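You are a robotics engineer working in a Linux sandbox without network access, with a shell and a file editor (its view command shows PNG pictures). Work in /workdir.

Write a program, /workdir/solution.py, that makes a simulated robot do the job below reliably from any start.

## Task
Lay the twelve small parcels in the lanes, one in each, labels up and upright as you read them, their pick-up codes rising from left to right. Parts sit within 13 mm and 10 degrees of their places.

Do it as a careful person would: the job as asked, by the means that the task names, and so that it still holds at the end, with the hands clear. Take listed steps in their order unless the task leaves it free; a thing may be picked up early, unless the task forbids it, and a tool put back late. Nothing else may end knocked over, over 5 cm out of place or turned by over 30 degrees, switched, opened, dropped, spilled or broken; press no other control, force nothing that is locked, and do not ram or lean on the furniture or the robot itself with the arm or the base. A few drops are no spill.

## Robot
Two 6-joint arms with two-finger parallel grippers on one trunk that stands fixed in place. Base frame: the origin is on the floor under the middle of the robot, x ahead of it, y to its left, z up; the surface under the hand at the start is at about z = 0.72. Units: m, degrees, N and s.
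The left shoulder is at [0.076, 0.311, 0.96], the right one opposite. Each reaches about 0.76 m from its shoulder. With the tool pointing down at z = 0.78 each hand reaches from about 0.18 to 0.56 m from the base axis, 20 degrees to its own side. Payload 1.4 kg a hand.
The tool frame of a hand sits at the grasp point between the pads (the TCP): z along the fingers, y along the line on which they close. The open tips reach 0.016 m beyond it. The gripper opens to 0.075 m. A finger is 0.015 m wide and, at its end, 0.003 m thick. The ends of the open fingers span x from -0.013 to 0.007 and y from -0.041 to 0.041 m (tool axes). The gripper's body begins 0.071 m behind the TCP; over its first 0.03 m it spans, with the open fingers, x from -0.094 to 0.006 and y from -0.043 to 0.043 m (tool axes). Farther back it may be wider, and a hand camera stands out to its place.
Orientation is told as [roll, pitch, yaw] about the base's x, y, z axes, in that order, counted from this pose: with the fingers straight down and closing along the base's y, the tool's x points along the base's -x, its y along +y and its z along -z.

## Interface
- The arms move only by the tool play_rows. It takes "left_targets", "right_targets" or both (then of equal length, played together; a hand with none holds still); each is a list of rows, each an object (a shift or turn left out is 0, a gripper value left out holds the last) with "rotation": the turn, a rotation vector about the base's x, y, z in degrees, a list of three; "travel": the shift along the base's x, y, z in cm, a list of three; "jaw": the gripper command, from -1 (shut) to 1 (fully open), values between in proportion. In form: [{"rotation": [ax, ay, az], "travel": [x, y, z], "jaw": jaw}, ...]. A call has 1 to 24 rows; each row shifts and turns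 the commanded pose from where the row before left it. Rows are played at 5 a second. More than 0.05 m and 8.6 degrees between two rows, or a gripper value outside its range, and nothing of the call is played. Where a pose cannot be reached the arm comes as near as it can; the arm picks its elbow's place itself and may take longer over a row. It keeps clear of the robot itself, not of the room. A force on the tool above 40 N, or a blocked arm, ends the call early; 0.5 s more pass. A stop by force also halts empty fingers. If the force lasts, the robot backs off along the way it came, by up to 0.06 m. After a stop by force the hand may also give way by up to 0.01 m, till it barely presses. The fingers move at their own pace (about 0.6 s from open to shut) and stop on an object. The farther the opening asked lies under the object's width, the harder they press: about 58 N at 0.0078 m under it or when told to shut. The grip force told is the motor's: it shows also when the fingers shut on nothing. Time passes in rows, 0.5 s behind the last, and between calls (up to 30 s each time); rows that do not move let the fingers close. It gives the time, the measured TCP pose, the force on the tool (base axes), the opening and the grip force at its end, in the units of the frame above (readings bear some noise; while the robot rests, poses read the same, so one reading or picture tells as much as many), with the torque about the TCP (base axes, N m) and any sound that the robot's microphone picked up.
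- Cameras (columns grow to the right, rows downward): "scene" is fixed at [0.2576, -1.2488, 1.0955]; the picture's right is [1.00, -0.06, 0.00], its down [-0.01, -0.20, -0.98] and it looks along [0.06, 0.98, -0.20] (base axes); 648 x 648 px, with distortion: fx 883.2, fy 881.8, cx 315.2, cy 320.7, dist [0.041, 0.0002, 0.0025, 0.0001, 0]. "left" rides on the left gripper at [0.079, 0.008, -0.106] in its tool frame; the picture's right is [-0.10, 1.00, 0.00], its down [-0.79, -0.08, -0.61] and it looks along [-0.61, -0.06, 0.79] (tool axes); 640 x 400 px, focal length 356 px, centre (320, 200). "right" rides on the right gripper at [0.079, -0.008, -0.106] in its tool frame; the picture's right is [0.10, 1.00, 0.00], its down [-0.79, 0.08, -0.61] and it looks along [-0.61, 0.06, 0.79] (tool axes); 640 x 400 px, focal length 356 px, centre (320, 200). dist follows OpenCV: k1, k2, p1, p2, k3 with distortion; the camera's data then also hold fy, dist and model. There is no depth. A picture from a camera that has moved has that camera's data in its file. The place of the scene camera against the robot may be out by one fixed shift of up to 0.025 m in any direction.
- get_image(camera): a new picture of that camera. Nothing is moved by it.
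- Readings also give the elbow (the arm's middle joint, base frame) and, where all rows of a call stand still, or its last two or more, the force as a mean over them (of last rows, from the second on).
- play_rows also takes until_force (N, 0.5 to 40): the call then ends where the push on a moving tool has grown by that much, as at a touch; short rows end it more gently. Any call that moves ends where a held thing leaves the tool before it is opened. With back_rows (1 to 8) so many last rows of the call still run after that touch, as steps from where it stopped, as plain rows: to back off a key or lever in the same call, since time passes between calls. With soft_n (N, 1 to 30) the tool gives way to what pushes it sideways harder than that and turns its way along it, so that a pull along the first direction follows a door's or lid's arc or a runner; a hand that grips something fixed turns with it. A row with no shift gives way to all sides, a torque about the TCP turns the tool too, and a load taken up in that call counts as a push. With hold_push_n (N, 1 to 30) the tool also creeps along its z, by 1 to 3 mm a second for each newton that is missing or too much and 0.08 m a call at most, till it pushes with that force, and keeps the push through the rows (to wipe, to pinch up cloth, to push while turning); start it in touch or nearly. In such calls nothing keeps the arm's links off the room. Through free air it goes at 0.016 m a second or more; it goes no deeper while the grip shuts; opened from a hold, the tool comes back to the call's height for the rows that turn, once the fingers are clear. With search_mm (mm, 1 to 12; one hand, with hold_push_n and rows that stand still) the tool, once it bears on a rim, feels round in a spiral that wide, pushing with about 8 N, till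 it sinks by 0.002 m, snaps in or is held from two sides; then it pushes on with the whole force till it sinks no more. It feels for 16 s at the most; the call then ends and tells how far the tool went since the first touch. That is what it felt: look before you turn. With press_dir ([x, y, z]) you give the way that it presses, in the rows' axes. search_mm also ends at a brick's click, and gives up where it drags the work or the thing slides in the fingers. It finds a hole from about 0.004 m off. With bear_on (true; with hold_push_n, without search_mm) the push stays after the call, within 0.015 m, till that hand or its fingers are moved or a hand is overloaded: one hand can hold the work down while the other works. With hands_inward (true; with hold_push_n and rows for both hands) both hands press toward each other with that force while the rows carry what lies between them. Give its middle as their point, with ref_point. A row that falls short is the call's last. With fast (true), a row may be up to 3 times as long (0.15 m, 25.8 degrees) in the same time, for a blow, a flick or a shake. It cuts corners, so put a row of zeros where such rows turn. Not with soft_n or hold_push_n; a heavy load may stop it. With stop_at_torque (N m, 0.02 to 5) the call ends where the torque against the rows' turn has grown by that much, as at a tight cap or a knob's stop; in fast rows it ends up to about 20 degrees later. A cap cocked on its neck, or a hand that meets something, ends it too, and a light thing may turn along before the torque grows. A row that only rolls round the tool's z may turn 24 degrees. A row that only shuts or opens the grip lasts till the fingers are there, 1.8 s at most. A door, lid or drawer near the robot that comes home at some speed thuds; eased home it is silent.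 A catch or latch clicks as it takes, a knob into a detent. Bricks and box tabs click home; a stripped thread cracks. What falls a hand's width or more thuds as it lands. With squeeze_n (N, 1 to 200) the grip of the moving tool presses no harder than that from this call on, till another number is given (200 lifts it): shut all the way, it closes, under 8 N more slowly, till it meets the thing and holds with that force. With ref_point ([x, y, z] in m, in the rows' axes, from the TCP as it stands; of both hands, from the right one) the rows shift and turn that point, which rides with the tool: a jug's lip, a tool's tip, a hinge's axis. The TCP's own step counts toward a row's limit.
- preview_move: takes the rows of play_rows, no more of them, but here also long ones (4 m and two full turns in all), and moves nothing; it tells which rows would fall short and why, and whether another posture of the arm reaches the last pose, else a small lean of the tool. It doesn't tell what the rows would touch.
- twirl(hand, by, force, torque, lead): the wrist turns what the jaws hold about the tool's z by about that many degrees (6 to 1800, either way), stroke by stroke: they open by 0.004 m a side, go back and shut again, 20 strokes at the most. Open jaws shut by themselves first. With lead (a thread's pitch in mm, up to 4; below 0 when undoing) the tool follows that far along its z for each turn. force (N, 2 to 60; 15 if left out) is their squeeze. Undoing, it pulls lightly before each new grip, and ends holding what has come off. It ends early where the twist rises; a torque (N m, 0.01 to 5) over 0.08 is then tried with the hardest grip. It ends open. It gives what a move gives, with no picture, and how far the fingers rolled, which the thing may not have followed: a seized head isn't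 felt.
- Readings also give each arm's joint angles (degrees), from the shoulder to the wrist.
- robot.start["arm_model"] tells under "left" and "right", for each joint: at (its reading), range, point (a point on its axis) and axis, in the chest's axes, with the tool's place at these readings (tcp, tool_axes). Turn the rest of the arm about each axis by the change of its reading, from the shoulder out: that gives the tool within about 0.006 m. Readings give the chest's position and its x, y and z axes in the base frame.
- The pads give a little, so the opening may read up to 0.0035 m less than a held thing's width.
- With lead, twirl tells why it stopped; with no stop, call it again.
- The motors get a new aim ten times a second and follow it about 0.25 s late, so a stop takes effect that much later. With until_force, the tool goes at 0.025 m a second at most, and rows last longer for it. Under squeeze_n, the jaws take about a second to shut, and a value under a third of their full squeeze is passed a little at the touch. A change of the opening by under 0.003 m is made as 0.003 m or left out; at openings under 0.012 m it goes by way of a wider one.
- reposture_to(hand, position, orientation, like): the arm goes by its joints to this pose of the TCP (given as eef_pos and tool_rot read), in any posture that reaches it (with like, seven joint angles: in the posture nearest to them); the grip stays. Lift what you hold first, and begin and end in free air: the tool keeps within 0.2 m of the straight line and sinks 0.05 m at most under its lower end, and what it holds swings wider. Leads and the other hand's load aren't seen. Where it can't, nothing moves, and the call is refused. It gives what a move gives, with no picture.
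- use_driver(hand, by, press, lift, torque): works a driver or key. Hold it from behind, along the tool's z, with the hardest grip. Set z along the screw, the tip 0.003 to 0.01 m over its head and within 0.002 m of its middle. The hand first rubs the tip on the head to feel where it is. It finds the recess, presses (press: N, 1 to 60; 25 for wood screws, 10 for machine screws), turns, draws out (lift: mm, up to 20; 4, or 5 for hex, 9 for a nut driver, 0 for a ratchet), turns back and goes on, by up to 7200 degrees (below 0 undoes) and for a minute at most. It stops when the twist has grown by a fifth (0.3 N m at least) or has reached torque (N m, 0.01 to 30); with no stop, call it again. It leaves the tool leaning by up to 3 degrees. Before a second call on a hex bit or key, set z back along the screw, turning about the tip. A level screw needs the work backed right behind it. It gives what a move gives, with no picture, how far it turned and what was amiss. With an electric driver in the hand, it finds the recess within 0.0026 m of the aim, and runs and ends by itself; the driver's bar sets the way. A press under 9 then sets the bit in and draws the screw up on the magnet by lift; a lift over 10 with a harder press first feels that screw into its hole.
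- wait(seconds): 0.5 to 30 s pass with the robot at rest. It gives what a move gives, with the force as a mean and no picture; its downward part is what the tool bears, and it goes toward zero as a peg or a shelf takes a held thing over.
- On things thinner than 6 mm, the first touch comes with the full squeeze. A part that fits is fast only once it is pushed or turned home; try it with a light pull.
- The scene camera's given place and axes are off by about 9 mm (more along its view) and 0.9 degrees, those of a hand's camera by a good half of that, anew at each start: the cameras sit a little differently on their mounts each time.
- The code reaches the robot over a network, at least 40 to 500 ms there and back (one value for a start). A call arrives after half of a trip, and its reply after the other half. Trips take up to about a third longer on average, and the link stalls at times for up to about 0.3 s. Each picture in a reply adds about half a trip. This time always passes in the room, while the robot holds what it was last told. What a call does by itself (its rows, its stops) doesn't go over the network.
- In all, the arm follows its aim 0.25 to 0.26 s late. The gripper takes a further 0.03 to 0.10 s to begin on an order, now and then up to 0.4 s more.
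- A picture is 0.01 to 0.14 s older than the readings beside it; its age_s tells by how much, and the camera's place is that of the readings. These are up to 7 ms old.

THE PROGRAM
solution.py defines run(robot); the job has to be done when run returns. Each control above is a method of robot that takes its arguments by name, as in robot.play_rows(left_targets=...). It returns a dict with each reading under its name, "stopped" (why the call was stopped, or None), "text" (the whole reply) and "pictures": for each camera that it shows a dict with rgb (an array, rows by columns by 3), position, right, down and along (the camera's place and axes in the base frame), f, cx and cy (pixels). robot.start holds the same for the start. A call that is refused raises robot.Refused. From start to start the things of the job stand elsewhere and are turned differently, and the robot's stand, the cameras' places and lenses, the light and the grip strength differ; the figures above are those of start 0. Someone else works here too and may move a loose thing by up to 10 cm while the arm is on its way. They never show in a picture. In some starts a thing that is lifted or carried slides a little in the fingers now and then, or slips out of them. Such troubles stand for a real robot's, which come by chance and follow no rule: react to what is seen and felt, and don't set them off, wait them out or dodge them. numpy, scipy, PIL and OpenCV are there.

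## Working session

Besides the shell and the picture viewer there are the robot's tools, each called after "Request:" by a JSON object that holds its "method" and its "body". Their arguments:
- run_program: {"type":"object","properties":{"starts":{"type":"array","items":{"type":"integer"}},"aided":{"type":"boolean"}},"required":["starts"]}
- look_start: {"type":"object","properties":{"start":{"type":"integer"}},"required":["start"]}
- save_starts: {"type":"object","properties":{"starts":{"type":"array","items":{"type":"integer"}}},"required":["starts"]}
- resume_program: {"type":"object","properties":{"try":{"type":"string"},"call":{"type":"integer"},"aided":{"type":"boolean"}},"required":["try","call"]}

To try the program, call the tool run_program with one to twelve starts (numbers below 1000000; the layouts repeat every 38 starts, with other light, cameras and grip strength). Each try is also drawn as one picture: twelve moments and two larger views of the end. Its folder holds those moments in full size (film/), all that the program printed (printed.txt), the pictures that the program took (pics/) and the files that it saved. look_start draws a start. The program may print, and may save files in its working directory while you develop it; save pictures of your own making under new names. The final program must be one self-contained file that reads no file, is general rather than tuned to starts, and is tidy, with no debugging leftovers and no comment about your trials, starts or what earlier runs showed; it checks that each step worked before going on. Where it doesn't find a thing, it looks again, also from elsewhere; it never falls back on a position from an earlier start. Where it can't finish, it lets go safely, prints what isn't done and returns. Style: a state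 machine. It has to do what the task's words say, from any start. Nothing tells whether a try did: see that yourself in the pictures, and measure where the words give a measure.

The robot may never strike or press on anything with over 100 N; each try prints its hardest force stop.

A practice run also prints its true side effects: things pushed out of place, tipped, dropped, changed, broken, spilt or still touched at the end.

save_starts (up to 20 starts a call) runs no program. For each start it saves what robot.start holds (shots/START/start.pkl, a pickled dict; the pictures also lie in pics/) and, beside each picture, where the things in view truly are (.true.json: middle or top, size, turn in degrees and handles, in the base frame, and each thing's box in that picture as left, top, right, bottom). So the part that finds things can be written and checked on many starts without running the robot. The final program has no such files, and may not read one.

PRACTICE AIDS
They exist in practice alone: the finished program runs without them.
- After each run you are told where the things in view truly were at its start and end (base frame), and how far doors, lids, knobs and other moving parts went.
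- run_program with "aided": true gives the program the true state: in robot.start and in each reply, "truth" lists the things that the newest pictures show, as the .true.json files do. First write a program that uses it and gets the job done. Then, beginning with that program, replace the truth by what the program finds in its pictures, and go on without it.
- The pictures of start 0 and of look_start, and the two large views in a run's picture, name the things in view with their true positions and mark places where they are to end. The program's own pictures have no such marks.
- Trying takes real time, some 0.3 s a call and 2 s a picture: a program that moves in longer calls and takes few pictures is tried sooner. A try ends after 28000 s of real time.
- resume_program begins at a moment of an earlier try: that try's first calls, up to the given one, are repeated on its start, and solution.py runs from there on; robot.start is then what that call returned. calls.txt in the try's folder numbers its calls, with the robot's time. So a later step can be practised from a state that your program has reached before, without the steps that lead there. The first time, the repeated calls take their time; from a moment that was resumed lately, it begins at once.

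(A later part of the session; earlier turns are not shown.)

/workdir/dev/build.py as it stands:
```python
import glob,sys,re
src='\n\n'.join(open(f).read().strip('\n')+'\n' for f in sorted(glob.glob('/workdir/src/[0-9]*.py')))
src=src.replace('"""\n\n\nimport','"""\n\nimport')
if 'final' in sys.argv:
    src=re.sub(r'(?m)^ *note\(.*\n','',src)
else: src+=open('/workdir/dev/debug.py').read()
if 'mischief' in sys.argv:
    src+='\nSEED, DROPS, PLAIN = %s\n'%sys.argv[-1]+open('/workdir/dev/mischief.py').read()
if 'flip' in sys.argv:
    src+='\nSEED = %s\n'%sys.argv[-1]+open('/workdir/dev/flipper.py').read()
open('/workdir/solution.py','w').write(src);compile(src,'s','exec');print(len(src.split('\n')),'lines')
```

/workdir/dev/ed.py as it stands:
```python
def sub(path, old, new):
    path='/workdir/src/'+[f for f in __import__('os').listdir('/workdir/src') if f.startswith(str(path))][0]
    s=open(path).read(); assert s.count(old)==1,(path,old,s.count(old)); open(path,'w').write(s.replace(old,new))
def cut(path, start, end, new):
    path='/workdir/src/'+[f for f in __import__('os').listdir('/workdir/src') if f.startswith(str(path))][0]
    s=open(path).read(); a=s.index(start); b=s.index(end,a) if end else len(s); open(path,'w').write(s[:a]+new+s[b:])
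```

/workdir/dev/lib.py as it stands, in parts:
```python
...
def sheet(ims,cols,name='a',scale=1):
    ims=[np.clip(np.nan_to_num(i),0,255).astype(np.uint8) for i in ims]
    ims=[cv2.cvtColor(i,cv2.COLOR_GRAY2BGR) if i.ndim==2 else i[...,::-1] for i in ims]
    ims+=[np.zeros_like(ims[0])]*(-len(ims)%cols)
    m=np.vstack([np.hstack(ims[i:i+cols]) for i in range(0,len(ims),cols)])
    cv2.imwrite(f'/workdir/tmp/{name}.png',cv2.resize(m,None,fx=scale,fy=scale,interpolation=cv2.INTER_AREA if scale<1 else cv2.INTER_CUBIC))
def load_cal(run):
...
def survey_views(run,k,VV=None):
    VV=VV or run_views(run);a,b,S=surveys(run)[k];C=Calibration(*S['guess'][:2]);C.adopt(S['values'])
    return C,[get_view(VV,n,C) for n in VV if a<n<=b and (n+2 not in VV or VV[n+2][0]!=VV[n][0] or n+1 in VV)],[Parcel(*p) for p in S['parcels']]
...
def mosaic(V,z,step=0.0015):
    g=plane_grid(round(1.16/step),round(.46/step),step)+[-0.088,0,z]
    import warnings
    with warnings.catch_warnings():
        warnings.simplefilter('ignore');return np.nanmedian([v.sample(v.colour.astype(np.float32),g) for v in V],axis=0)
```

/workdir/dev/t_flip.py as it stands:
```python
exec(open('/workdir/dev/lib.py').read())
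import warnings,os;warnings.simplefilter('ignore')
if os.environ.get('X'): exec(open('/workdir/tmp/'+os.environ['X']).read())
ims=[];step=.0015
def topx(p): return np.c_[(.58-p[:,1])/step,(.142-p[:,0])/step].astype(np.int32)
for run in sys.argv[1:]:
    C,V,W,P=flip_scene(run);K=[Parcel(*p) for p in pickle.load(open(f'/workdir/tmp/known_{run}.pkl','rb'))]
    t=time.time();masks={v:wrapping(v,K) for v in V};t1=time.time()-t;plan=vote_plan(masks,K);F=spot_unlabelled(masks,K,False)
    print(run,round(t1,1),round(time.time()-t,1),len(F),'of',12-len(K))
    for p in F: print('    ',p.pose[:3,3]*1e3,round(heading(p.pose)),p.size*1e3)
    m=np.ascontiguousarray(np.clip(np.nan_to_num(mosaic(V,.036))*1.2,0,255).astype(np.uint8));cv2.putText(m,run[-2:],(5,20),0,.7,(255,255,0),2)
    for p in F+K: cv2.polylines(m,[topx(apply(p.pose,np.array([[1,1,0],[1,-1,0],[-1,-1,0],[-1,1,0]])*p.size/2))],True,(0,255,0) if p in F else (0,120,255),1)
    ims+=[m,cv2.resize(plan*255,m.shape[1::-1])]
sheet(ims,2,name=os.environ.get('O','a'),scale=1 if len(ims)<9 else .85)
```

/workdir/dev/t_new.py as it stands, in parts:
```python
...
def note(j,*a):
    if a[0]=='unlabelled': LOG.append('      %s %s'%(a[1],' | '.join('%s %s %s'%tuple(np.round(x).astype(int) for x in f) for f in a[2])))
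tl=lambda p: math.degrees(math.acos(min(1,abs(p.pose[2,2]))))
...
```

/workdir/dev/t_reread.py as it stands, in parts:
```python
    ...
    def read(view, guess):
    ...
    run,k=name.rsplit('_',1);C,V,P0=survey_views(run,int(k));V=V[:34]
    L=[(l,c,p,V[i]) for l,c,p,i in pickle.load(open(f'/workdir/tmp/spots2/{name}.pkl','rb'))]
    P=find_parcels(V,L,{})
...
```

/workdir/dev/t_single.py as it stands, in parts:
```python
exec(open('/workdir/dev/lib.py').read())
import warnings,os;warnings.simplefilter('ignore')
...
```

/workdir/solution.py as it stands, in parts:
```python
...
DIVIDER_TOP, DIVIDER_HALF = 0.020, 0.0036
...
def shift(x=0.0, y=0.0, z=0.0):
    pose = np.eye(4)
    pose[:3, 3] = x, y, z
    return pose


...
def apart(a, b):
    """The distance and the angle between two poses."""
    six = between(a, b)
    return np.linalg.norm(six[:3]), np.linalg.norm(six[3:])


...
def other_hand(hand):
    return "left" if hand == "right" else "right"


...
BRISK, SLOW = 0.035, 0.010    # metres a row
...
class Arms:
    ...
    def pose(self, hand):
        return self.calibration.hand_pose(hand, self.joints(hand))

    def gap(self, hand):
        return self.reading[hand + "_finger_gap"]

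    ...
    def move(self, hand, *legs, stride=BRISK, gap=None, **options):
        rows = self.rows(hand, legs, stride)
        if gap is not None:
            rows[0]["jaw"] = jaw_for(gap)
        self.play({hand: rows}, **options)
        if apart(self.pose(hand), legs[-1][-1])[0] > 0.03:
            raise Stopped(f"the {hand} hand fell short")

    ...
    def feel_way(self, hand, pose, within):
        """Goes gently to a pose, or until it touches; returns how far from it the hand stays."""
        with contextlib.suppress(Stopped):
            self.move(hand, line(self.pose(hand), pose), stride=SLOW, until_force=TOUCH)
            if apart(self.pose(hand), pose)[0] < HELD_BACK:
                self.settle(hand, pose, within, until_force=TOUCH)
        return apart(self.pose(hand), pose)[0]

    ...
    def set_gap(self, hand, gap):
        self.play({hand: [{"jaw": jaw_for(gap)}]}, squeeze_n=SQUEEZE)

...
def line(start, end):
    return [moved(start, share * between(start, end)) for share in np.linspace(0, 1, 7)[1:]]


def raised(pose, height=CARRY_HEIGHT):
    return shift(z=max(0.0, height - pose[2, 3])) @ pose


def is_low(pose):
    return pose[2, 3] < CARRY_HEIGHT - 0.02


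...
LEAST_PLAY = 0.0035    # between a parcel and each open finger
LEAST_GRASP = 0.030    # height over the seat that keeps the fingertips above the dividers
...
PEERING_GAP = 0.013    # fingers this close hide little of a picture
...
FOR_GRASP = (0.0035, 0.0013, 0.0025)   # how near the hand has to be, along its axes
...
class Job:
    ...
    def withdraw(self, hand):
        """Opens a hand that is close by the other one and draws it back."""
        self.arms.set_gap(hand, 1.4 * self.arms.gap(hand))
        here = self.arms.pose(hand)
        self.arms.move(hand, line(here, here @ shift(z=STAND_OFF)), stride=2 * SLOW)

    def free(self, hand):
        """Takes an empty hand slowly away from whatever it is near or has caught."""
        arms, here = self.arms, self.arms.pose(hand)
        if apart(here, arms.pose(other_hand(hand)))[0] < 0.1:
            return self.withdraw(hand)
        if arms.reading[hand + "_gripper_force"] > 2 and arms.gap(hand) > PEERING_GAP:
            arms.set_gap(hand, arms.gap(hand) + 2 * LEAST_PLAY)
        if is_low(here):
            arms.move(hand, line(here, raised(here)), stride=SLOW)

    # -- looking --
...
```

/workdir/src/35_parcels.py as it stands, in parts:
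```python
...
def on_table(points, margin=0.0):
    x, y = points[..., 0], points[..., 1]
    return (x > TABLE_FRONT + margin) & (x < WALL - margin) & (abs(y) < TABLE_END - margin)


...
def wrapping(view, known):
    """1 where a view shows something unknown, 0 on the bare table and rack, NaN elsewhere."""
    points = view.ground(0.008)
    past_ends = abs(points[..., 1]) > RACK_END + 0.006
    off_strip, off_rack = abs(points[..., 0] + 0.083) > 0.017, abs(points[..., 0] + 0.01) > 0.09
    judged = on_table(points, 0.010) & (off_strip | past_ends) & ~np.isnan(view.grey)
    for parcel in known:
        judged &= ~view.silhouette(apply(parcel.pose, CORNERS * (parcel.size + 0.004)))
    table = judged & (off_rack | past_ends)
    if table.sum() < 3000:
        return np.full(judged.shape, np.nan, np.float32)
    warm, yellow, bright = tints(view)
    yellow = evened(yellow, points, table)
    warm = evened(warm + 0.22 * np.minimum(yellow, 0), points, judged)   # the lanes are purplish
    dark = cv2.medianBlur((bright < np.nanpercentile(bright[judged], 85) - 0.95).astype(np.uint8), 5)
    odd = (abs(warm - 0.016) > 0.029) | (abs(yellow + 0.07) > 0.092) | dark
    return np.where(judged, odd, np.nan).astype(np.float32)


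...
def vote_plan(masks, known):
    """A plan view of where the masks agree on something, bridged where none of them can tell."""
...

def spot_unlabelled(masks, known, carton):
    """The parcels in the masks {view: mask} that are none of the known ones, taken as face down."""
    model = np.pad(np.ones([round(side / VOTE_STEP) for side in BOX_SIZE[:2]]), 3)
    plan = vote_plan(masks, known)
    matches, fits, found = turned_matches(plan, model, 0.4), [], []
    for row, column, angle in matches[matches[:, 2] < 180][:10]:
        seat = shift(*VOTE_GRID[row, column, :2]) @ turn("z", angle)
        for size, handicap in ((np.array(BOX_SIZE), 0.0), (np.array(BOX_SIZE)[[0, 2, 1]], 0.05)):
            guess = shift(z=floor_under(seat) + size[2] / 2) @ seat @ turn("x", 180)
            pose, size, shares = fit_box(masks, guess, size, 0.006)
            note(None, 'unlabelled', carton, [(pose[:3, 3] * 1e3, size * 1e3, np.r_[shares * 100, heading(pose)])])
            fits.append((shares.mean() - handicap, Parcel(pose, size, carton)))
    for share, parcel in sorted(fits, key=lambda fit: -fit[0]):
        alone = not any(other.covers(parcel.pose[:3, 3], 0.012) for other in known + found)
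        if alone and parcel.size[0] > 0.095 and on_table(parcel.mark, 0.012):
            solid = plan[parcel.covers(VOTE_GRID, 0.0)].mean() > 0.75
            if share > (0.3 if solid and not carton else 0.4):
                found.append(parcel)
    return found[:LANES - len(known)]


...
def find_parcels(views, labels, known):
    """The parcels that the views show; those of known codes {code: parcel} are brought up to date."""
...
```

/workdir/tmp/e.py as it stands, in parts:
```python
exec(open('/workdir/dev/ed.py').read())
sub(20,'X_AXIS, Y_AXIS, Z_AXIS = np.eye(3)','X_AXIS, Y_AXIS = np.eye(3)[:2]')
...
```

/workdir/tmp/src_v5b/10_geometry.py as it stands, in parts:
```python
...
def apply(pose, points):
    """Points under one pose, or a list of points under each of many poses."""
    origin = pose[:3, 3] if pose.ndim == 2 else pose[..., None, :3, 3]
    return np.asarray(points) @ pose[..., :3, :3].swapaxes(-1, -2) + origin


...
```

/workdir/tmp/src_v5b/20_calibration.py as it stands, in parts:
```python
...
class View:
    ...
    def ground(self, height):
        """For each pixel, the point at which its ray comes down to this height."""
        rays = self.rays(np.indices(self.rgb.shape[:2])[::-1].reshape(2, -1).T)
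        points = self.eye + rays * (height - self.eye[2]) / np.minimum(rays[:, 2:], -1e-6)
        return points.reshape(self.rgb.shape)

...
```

```bash
cd /workdir && export OMP_NUM_THREADS=1 OPENBLAS_NUM_THREADS=1 && (timeout 560 python dev/t_new.py 019_start55_9 015_start8_0 016_start0_6 016_start10_0 016_start10_4 016_start10_5 016_start10_7 016_start1_15 016_start1_6 > tmp/o1.txt 2>&1 & timeout 560 python dev/t_new.py 016_start1_7 016_start3_4 016_start4_1 016_start4_6 016_start4_7 016_start7_1 016_start7_10 016_start7_2 016_start7_5 016_start7_6 > tmp/o2.txt 2>&1; wait); grep -v Warn tmp/o1.txt tmp/o2.txt | cut -c1-300
```

```text
tmp/o1.txt:019_start55_9 34 old 11 new 12 t72 misreads 0/58 missing ['7035'] odd [('?', 0, [-129, 123, 13], 0)]
tmp/o1.txt:015_start8_0 30 old 12 new 12 t4 misreads 1/49 missing ['7102', '7208'] odd [('?', 0, [-200, -114, 21], 0), ('?', 0, [-218, 201, 15], 0)]
tmp/o1.txt:016_start0_6 34 old 11 new 12 t12 misreads 2/53 missing ['7208'] odd [('7102', 5, [-30, -96, 59], 2), ('?', 0, [12, -128, 38], 0)]
tmp/o1.txt:016_start10_0 30 old 12 new 12 t3 misreads 0/42 missing ['7102', '7208'] odd [('?', 0, [-219, 176, 15], 0), ('?', 0, [-198, -100, 21], 0)]
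tmp/o1.txt:016_start10_4 29 old 12 new 12 t1 misreads 4/57 missing [] odd [('7053', 3, [-142, 56, 28], 35)]
tmp/o1.txt:016_start10_5 29 old 12 new 12 t1 misreads 2/67 missing [] odd [('7053', 4, [-141, 55, 28], 35)]
tmp/o1.txt:016_start10_7 28 old 12 new 12 t1 misreads 2/51 missing [] odd [('7102', 4, [-96, 207, 25], 17), ('7053', 2, [-142, 55, 29], 35)]
tmp/o1.txt:016_start1_15 29 old 12 new 12 t2 misreads 0/62 missing ['7102'] odd [('?', 0, [-22, 17, 31], 0)]
tmp/o1.txt:016_start1_6 29 old 12 new 12 t9 misreads 1/53 missing ['7415'] odd [('?', 0, [-63, 173, 32], 0)]
tmp/o2.txt:016_start1_7 34 old 11 new 12 t12 misreads 1/63 missing ['7102', '7415'] odd [('?', 0, [-24, 16, 31], 0), ('?', 0, [-115, 184, 22], 0)]
tmp/o2.txt:016_start3_4 34 old 11 new 12 t11 misreads 1/53 missing ['7146'] odd [('7120', 4, [-20, -50, 57], 5), ('?', 0, [101, 147, 18], 0)]
tmp/o2.txt:016_start4_1 29 old 12 new 12 t2 misreads 1/78 missing ['7102'] odd [('7208', 4, [-156, 150, 33], 17), ('?', 0, [-218, 198, 15], 0)]
tmp/o2.txt:016_start4_6 34 old 11 new 12 t4 misreads 1/53 missing ['7208', '7340'] odd [('?', 0, [-165, -121, 22], 0), ('?', 0, [-154, 36, 26], 0)]
tmp/o2.txt:016_start4_7 34 old 11 new 12 t3 misreads 1/60 missing ['7340'] odd [('?', 0, [-154, 36, 26], 0)]
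tmp/o2.txt:016_start7_1 34 old 11 new 11 t11 misreads 0/48 missing ['7021', '7102'] odd [('7415', 5, [-50, -159, 63], 1), ('?', 0, [-8, -111, 29], 0)]
tmp/o2.txt:016_start7_10 34 old 11 new 10 t11 misreads 1/50 missing ['7035', '7146', '7340'] odd [('7415', 2, [-141, -233, 38], 28), ('?', 0, [-126, 81, 17], 0)]
tmp/o2.txt:016_start7_2 30 old 12 new 12 t3 misreads 2/53 missing ['7021', '7102'] odd [('7415', 3, [-46, -231, 51], 25), ('?', 0, [-166, 2, 15], 0), ('?', 0, [0, -180, 30], 0)]
tmp/o2.txt:016_start7_5 29 old 12 new 11 t10 misreads 2/48 missing ['7340', '7415'] odd [('7021', 1, [-2, -105, 29], 0), ('?', 0, [98, 129, 18], 0)]
tmp/o2.txt:016_start7_6 34 old 11 new 12 t12 misreads 1/58 missing ['7340'] odd [('7415', 2, [-158, -238, 40], 31), ('?', 0, [98, 152, 18], 0)]
```

```bash
cd /workdir && export OMP_NUM_THREADS=1 OPENBLAS_NUM_THREADS=1 && cat > dev/t_case.py <<'E'
exec(open('/workdir/dev/lib.py').read())
import os,warnings;warnings.simplefilter('ignore')
if os.environ.get('X'): exec(open('/workdir/tmp/'+os.environ['X']).read())
def note(j,*a):
    if a[0]=='unlabelled' and os.environ.get('V'): print('      %s %s'%(a[1],' | '.join('%s %s %s'%tuple(np.round(x).astype(int) for x in f) for f in a[2])))
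ims=[];step=.0015
def topx(p): return np.c_[(.58-p[:,1])/step,(.142-p[:,0])/step].astype(np.int32)
for name in sys.argv[1:]:
    run,k=name.rsplit('_',1);k=int(k);C,V,P0=survey_views(run,k);V=V[:34];f=f'/workdir/tmp/spots2/{name}.pkl'
    L=[(l,c,p,V[i]) for l,c,p,i in pickle.load(open(f,'rb'))];print(name)
    P=find_parcels(V,L,{});K=[p for p in P if p.code or p.carton]
    plan=vote_plan({v:wrapping(v,K) for v in V},K)
    m=np.ascontiguousarray(np.clip(np.nan_to_num(mosaic(V,.036))*1.2,0,255).astype(np.uint8));cv2.putText(m,name[4:],(5,20),0,.7,(255,255,0),2)
    for p in P: cv2.polylines(m,[topx(apply(p.pose,np.array([[1,1,0],[1,-1,0],[-1,-1,0],[-1,1,0]])*p.size/2))],True,(0,255,0) if not p.code else (0,120,255),1)
    ims+=[m,cv2.resize(plan*255,m.shape[1::-1])]
sheet(ims,2,name=os.environ.get('O','a'),scale=1 if len(ims)<9 else .85)
E
V=1 python dev/t_case.py 016_start3_4 016_start7_5 016_start7_6 016_start7_10 | grep -v True
```

```text
016_start3_4
      False [101 147  18] [115  52  36] [79 13 94]
      False [ 92 156  26] [116  37  52] [78  6 93]
      False [ 38 -37  38] [115  52  36] [ 0 34 93]
      False [ 45 -37  46] [115  35  52] [ 5 33 94]
      False [ 44 -59  38] [116  52  35] [ 0 35 93]
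      False [ 39 -59  46] [116  36  53] [ 0 31 96]
      False [ 70 -33  30] [116  50  36] [26  0  3]
      False [ 70 -26  38] [116  35  52] [28  0  1]
      False [101 339  18] [114  52  36] [34  4 89]
      False [ 95 338  26] [114  37  52] [33  6 87]
      False [103 -37  18] [115  52  36] [27  4 96]
      False [ 96 -37  26] [116  36  52] [26  4 95]
      False [ 99 474  18] [116  52  36] [10 11 94]
      False [100 471  26] [117  37  52] [ 8 12 82]
      False [ 102 -158   18] [116  52  36] [23  6 92]
      False [  95 -159   26] [115  36  52] [23  5 95]
      False [ 114 -383   18] [115  52  36] [ 0 12 77]
      False [ 119 -378   26] [116  36  52] [23 14 82]
      False [170 514  18] [115  52  36] [ 0 54  5]
      False [164 522  26] [115  36  52] [21 27 -3]
016_start7_5
      False [106 487  18] [116  52  36] [ 1  7 89]
      False [101 486  26] [116  36  52] [ 2  9 86]
      False [  99 -166   18] [115  52  35] [38  5 91]
      False [  91 -159   26] [116  37  52] [42  5 90]
      False [-149 -240   18] [116  52  37] [19 29 24]
      False [-151 -245   28] [116  37  55] [21 39 13]
      False [  98 -451   18] [116  52  37] [11  6 85]
      False [  96 -455   26] [115  36  52] [ 9  5 94]
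      False [ 100 -428   18] [116  52  36] [12  2 88]
      False [  93 -427   26] [116  37  52] [11  2 89]
      False [ 98 129  18] [116  52  36] [75  8 90]
      False [ 90 129  26] [116  37  52] [74  4 90]
      False [ 98 107  18] [117  52  36] [70  4 87]
      False [ 90 106  26] [116  37  52] [71  4 87]
      False [ 97 -33  18] [116  52  36] [68  4 92]
      False [ 90 -37  26] [116  37  52] [68  0 92]
      False [-162 -263   18] [115  54  36] [ 22  30 126]
      False [-169 -261   27] [115  38  53] [ 19  39 128]
      False [  99 -106   18] [115  52  36] [42  6 91]
      False [  91 -107   26] [115  37  52] [42  6 91]
016_start7_6
      False [ 98 130  18] [117  52  36] [72  7 90]
      False [ 90 119  26] [116  37  52] [71  6 90]
      False [108 487  18] [116  52  36] [ 2  6 85]
      False [117 486  26] [116  36  52] [ 5  6 81]
      False [  98 -423   18] [116  52  36] [10  8 92]
      False [  90 -423   26] [116  37  52] [ 8  8 89]
      False [ 101 -453   18] [116  52  36] [ 8  7 95]
      False [ 102 -453   26] [118  36  52] [ 16   9 110]
      False [ -14 -401   30] [117  49  36] [21 29  0]
      False [ -28 -396   37] [116  35  51] [21 26  2]
      False [  98 -183   18] [116  52  36] [41  8 90]
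      False [  90 -183   26] [117  37  52] [41  8 90]
      False [ 96 -21  18] [116  52  36] [58  9 90]
      False [ 88 -26  26] [116  37  52] [58  4 90]
      False [ 98 152  18] [116  52  36] [73 10 90]
      False [ 90 150  26] [117  37  52] [74  7 90]
      False [  61 -508   18] [116  52  36] [10 11  1]
      False [  62 -507   26] [116  38  52] [ 8 19 -9]
      False [98 82 18] [116  53  36] [68 10 90]
      False [91 78 26] [115  37  52] [67  8 91]
016_start7_10
      False [-126   81   17] [116  52  34] [82 63 16]
      False [-126   81   18] [116  51  36] [80 61 16]
      False [-127   81   17] [116  52  34] [82 63 15]
      False [-127   81   18] [116  51  36] [80 61 15]
      False [ -14 -323   31] [117  52  38] [27 21  1]
      False [ -25 -326   39] [116  42  53] [22 11  1]
      False [ -13 -323   31] [116  52  38] [28 23  1]
      False [  -4 -321   38] [116  38  53] [15 20 12]
      False [  -5 -396   26] [115  50  28] [27 31  2]
      False [  -5 -394   37] [117  41  50] [24 14  7]
      False [  -9 -396   28] [115  49  32] [26 26  3]
      False [ -26 -395   38] [116  39  51] [24 20  9]
      False [  93 -451   18] [117  53  36] [13 11 77]
      False [  92 -447   26] [116  36  52] [ 9  8 90]
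      False [  95 -424   18] [117  52  36] [11  9 86]
      False [  91 -423   26] [115  36  52] [ 7  9 92]
      False [ 100 -499   18] [116  52  36] [12 28 98]
      False [  97 -499   26] [116  37  52] [11 25 98]
      False [  98 -412   18] [115  52  36] [11 14 84]
      False [  91 -412   26] [115  36  52] [11 13 84]
```

View /workdir/tmp/a.png

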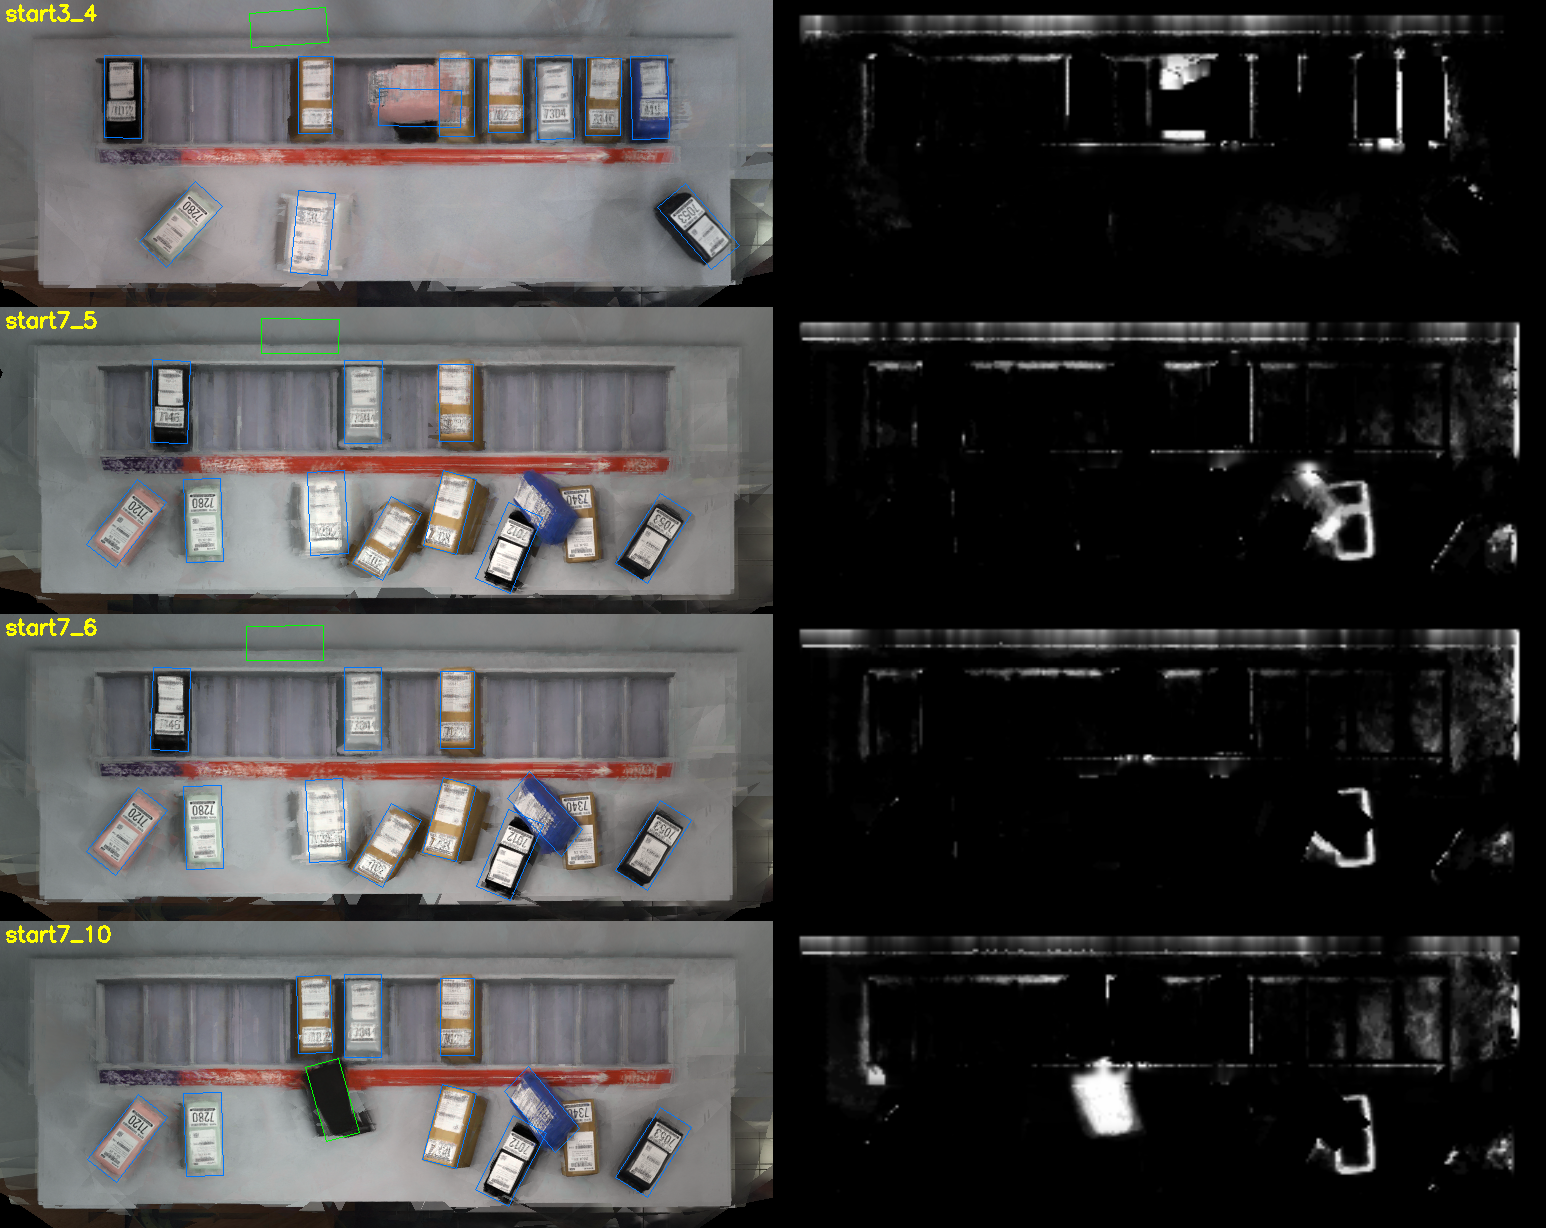

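```bash
cd /workdir && export OMP_NUM_THREADS=1 OPENBLAS_NUM_THREADS=1 && python - <<'E'
exec(open('/workdir/dev/ed.py').read())
sub(35,'''    judged = on_table(points, 0.010) & (off_strip | past_ends) & ~np.isnan(view.grey)
''','''    judged = on_table(view.ground(0.0), 0.016) & (off_strip | past_ends) & ~np.isnan(view.grey)
''')
E
(python dev/t_flip.py 020_start{0,1,2,3,5,6,7,9,12,17,24,55} | grep '^020' > tmp/o1.txt &  O=b V=1 python dev/t_case.py 016_start3_4 016_start7_5 016_start7_6 016_start4_6 019_start55_9 | grep -v True | awk '{ if ($0 !~ /False/) print; else {gsub(/[][]/," "); if ($8+$9>55) print}}' > tmp/o2.txt; wait); cat tmp/o1.txt tmp/o2.txt
```

```text
020_start0 1.7 9.0 4 of 4
020_start1 1.6 9.2 5 of 5
020_start2 1.6 9.4 3 of 3
020_start3 1.6 9.2 4 of 4
020_start5 1.6 8.9 4 of 4
020_start6 1.5 9.2 1 of 2
020_start7 1.6 8.5 2 of 3
020_start9 1.5 8.7 4 of 4
020_start12 1.5 8.6 3 of 3
020_start17 1.5 7.8 5 of 5
020_start24 1.5 7.2 4 of 5
020_start55 1.4 8.4 3 of 5
016_start3_4
016_start7_5
      False  -151 -245   28   116  37  55   21 40 14 
      False  -169 -261   27   115  38  54    19  38 127 
016_start7_6
      False  -217 -262   17   116  54  33   40 81 94 
      False  -218 -263   26   116  38  53   31 69 87 
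016_start4_6
019_start55_9
      False  -129  123   13   118  52  26   80 84 96 
      False  -130  124   26   118  49  52   77 64 95 
```

View /workdir/tmp/b.png

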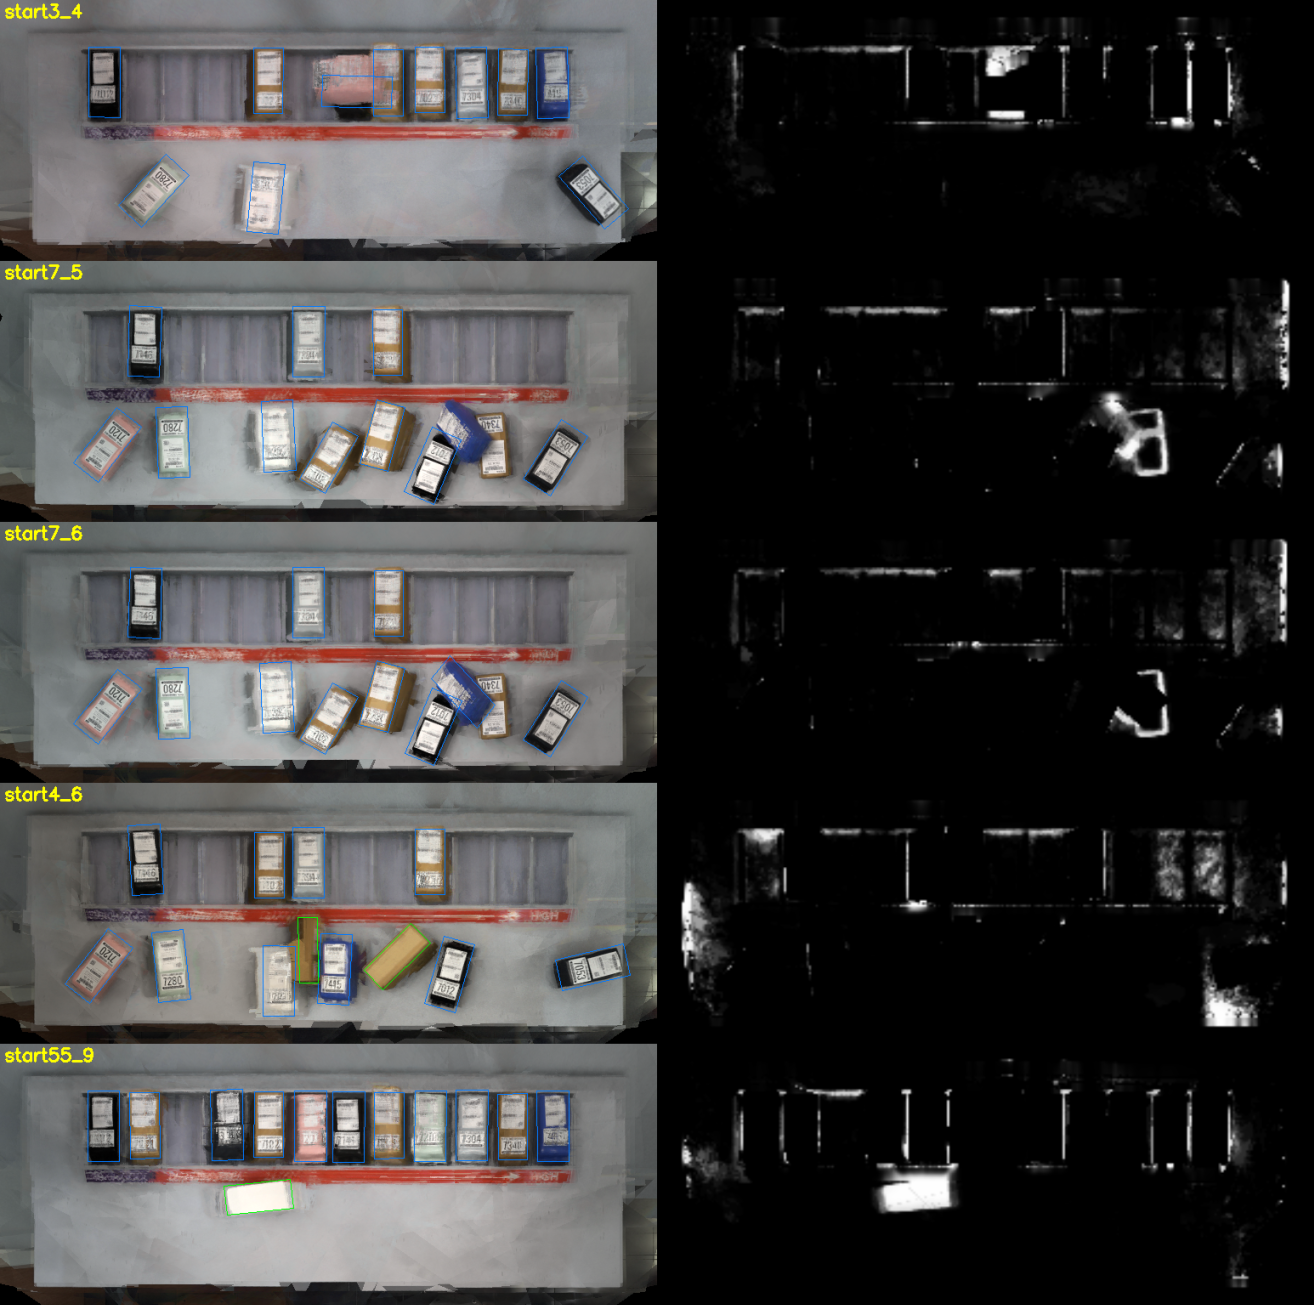

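```bash
cd /workdir && python - <<'E'
exec(open('/workdir/dev/ed.py').read())
sub(60,'''        """Takes an empty hand slowly away from whatever it is near or has caught."""
        arms, here = self.arms, self.arms.pose(hand)
        if apart(here, arms.pose(other_hand(hand)))[0] < 0.1:
            return self.withdraw(hand)
        if arms.reading[hand + "_gripper_force"] > 2 and arms.gap(hand) > PEERING_GAP:
            arms.set_gap(hand, arms.gap(hand) + 2 * LEAST_PLAY)
        if is_low(here):
            arms.move(hand, line(here, raised(here)), stride=SLOW)
''','''        """Takes a hand slowly away from whatever it is near; what it has caught it lowers first."""
        arms, here = self.arms, self.arms.pose(hand)
        if apart(here, arms.pose(other_hand(hand)))[0] < 0.1:
            return self.withdraw(hand)
        if arms.reading[hand + "_gripper_force"] > 2 and arms.gap(hand) > PEERING_GAP:
            if not is_low(here):
                arms.feel_way(hand, shift(z=DIVIDER_TOP + LEAST_GRASP - here[2, 3]) @ here, FOR_GRASP)
                here = arms.pose(hand)
            arms.set_gap(hand, arms.gap(hand) + 2 * LEAST_PLAY)
        if is_low(here):
            arms.move(hand, line(here, raised(here)), stride=SLOW)
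''')
E
python dev/build.py && python -c "import ast;ast.parse(open('solution.py').read())" && awk 'length>104 && !/note\(/' src/*.py; df -h . | tail -1; du -sh runs
```

```text
2195 lines
/dev/vda        252G   12G   70G  15% /
11G	runs
```

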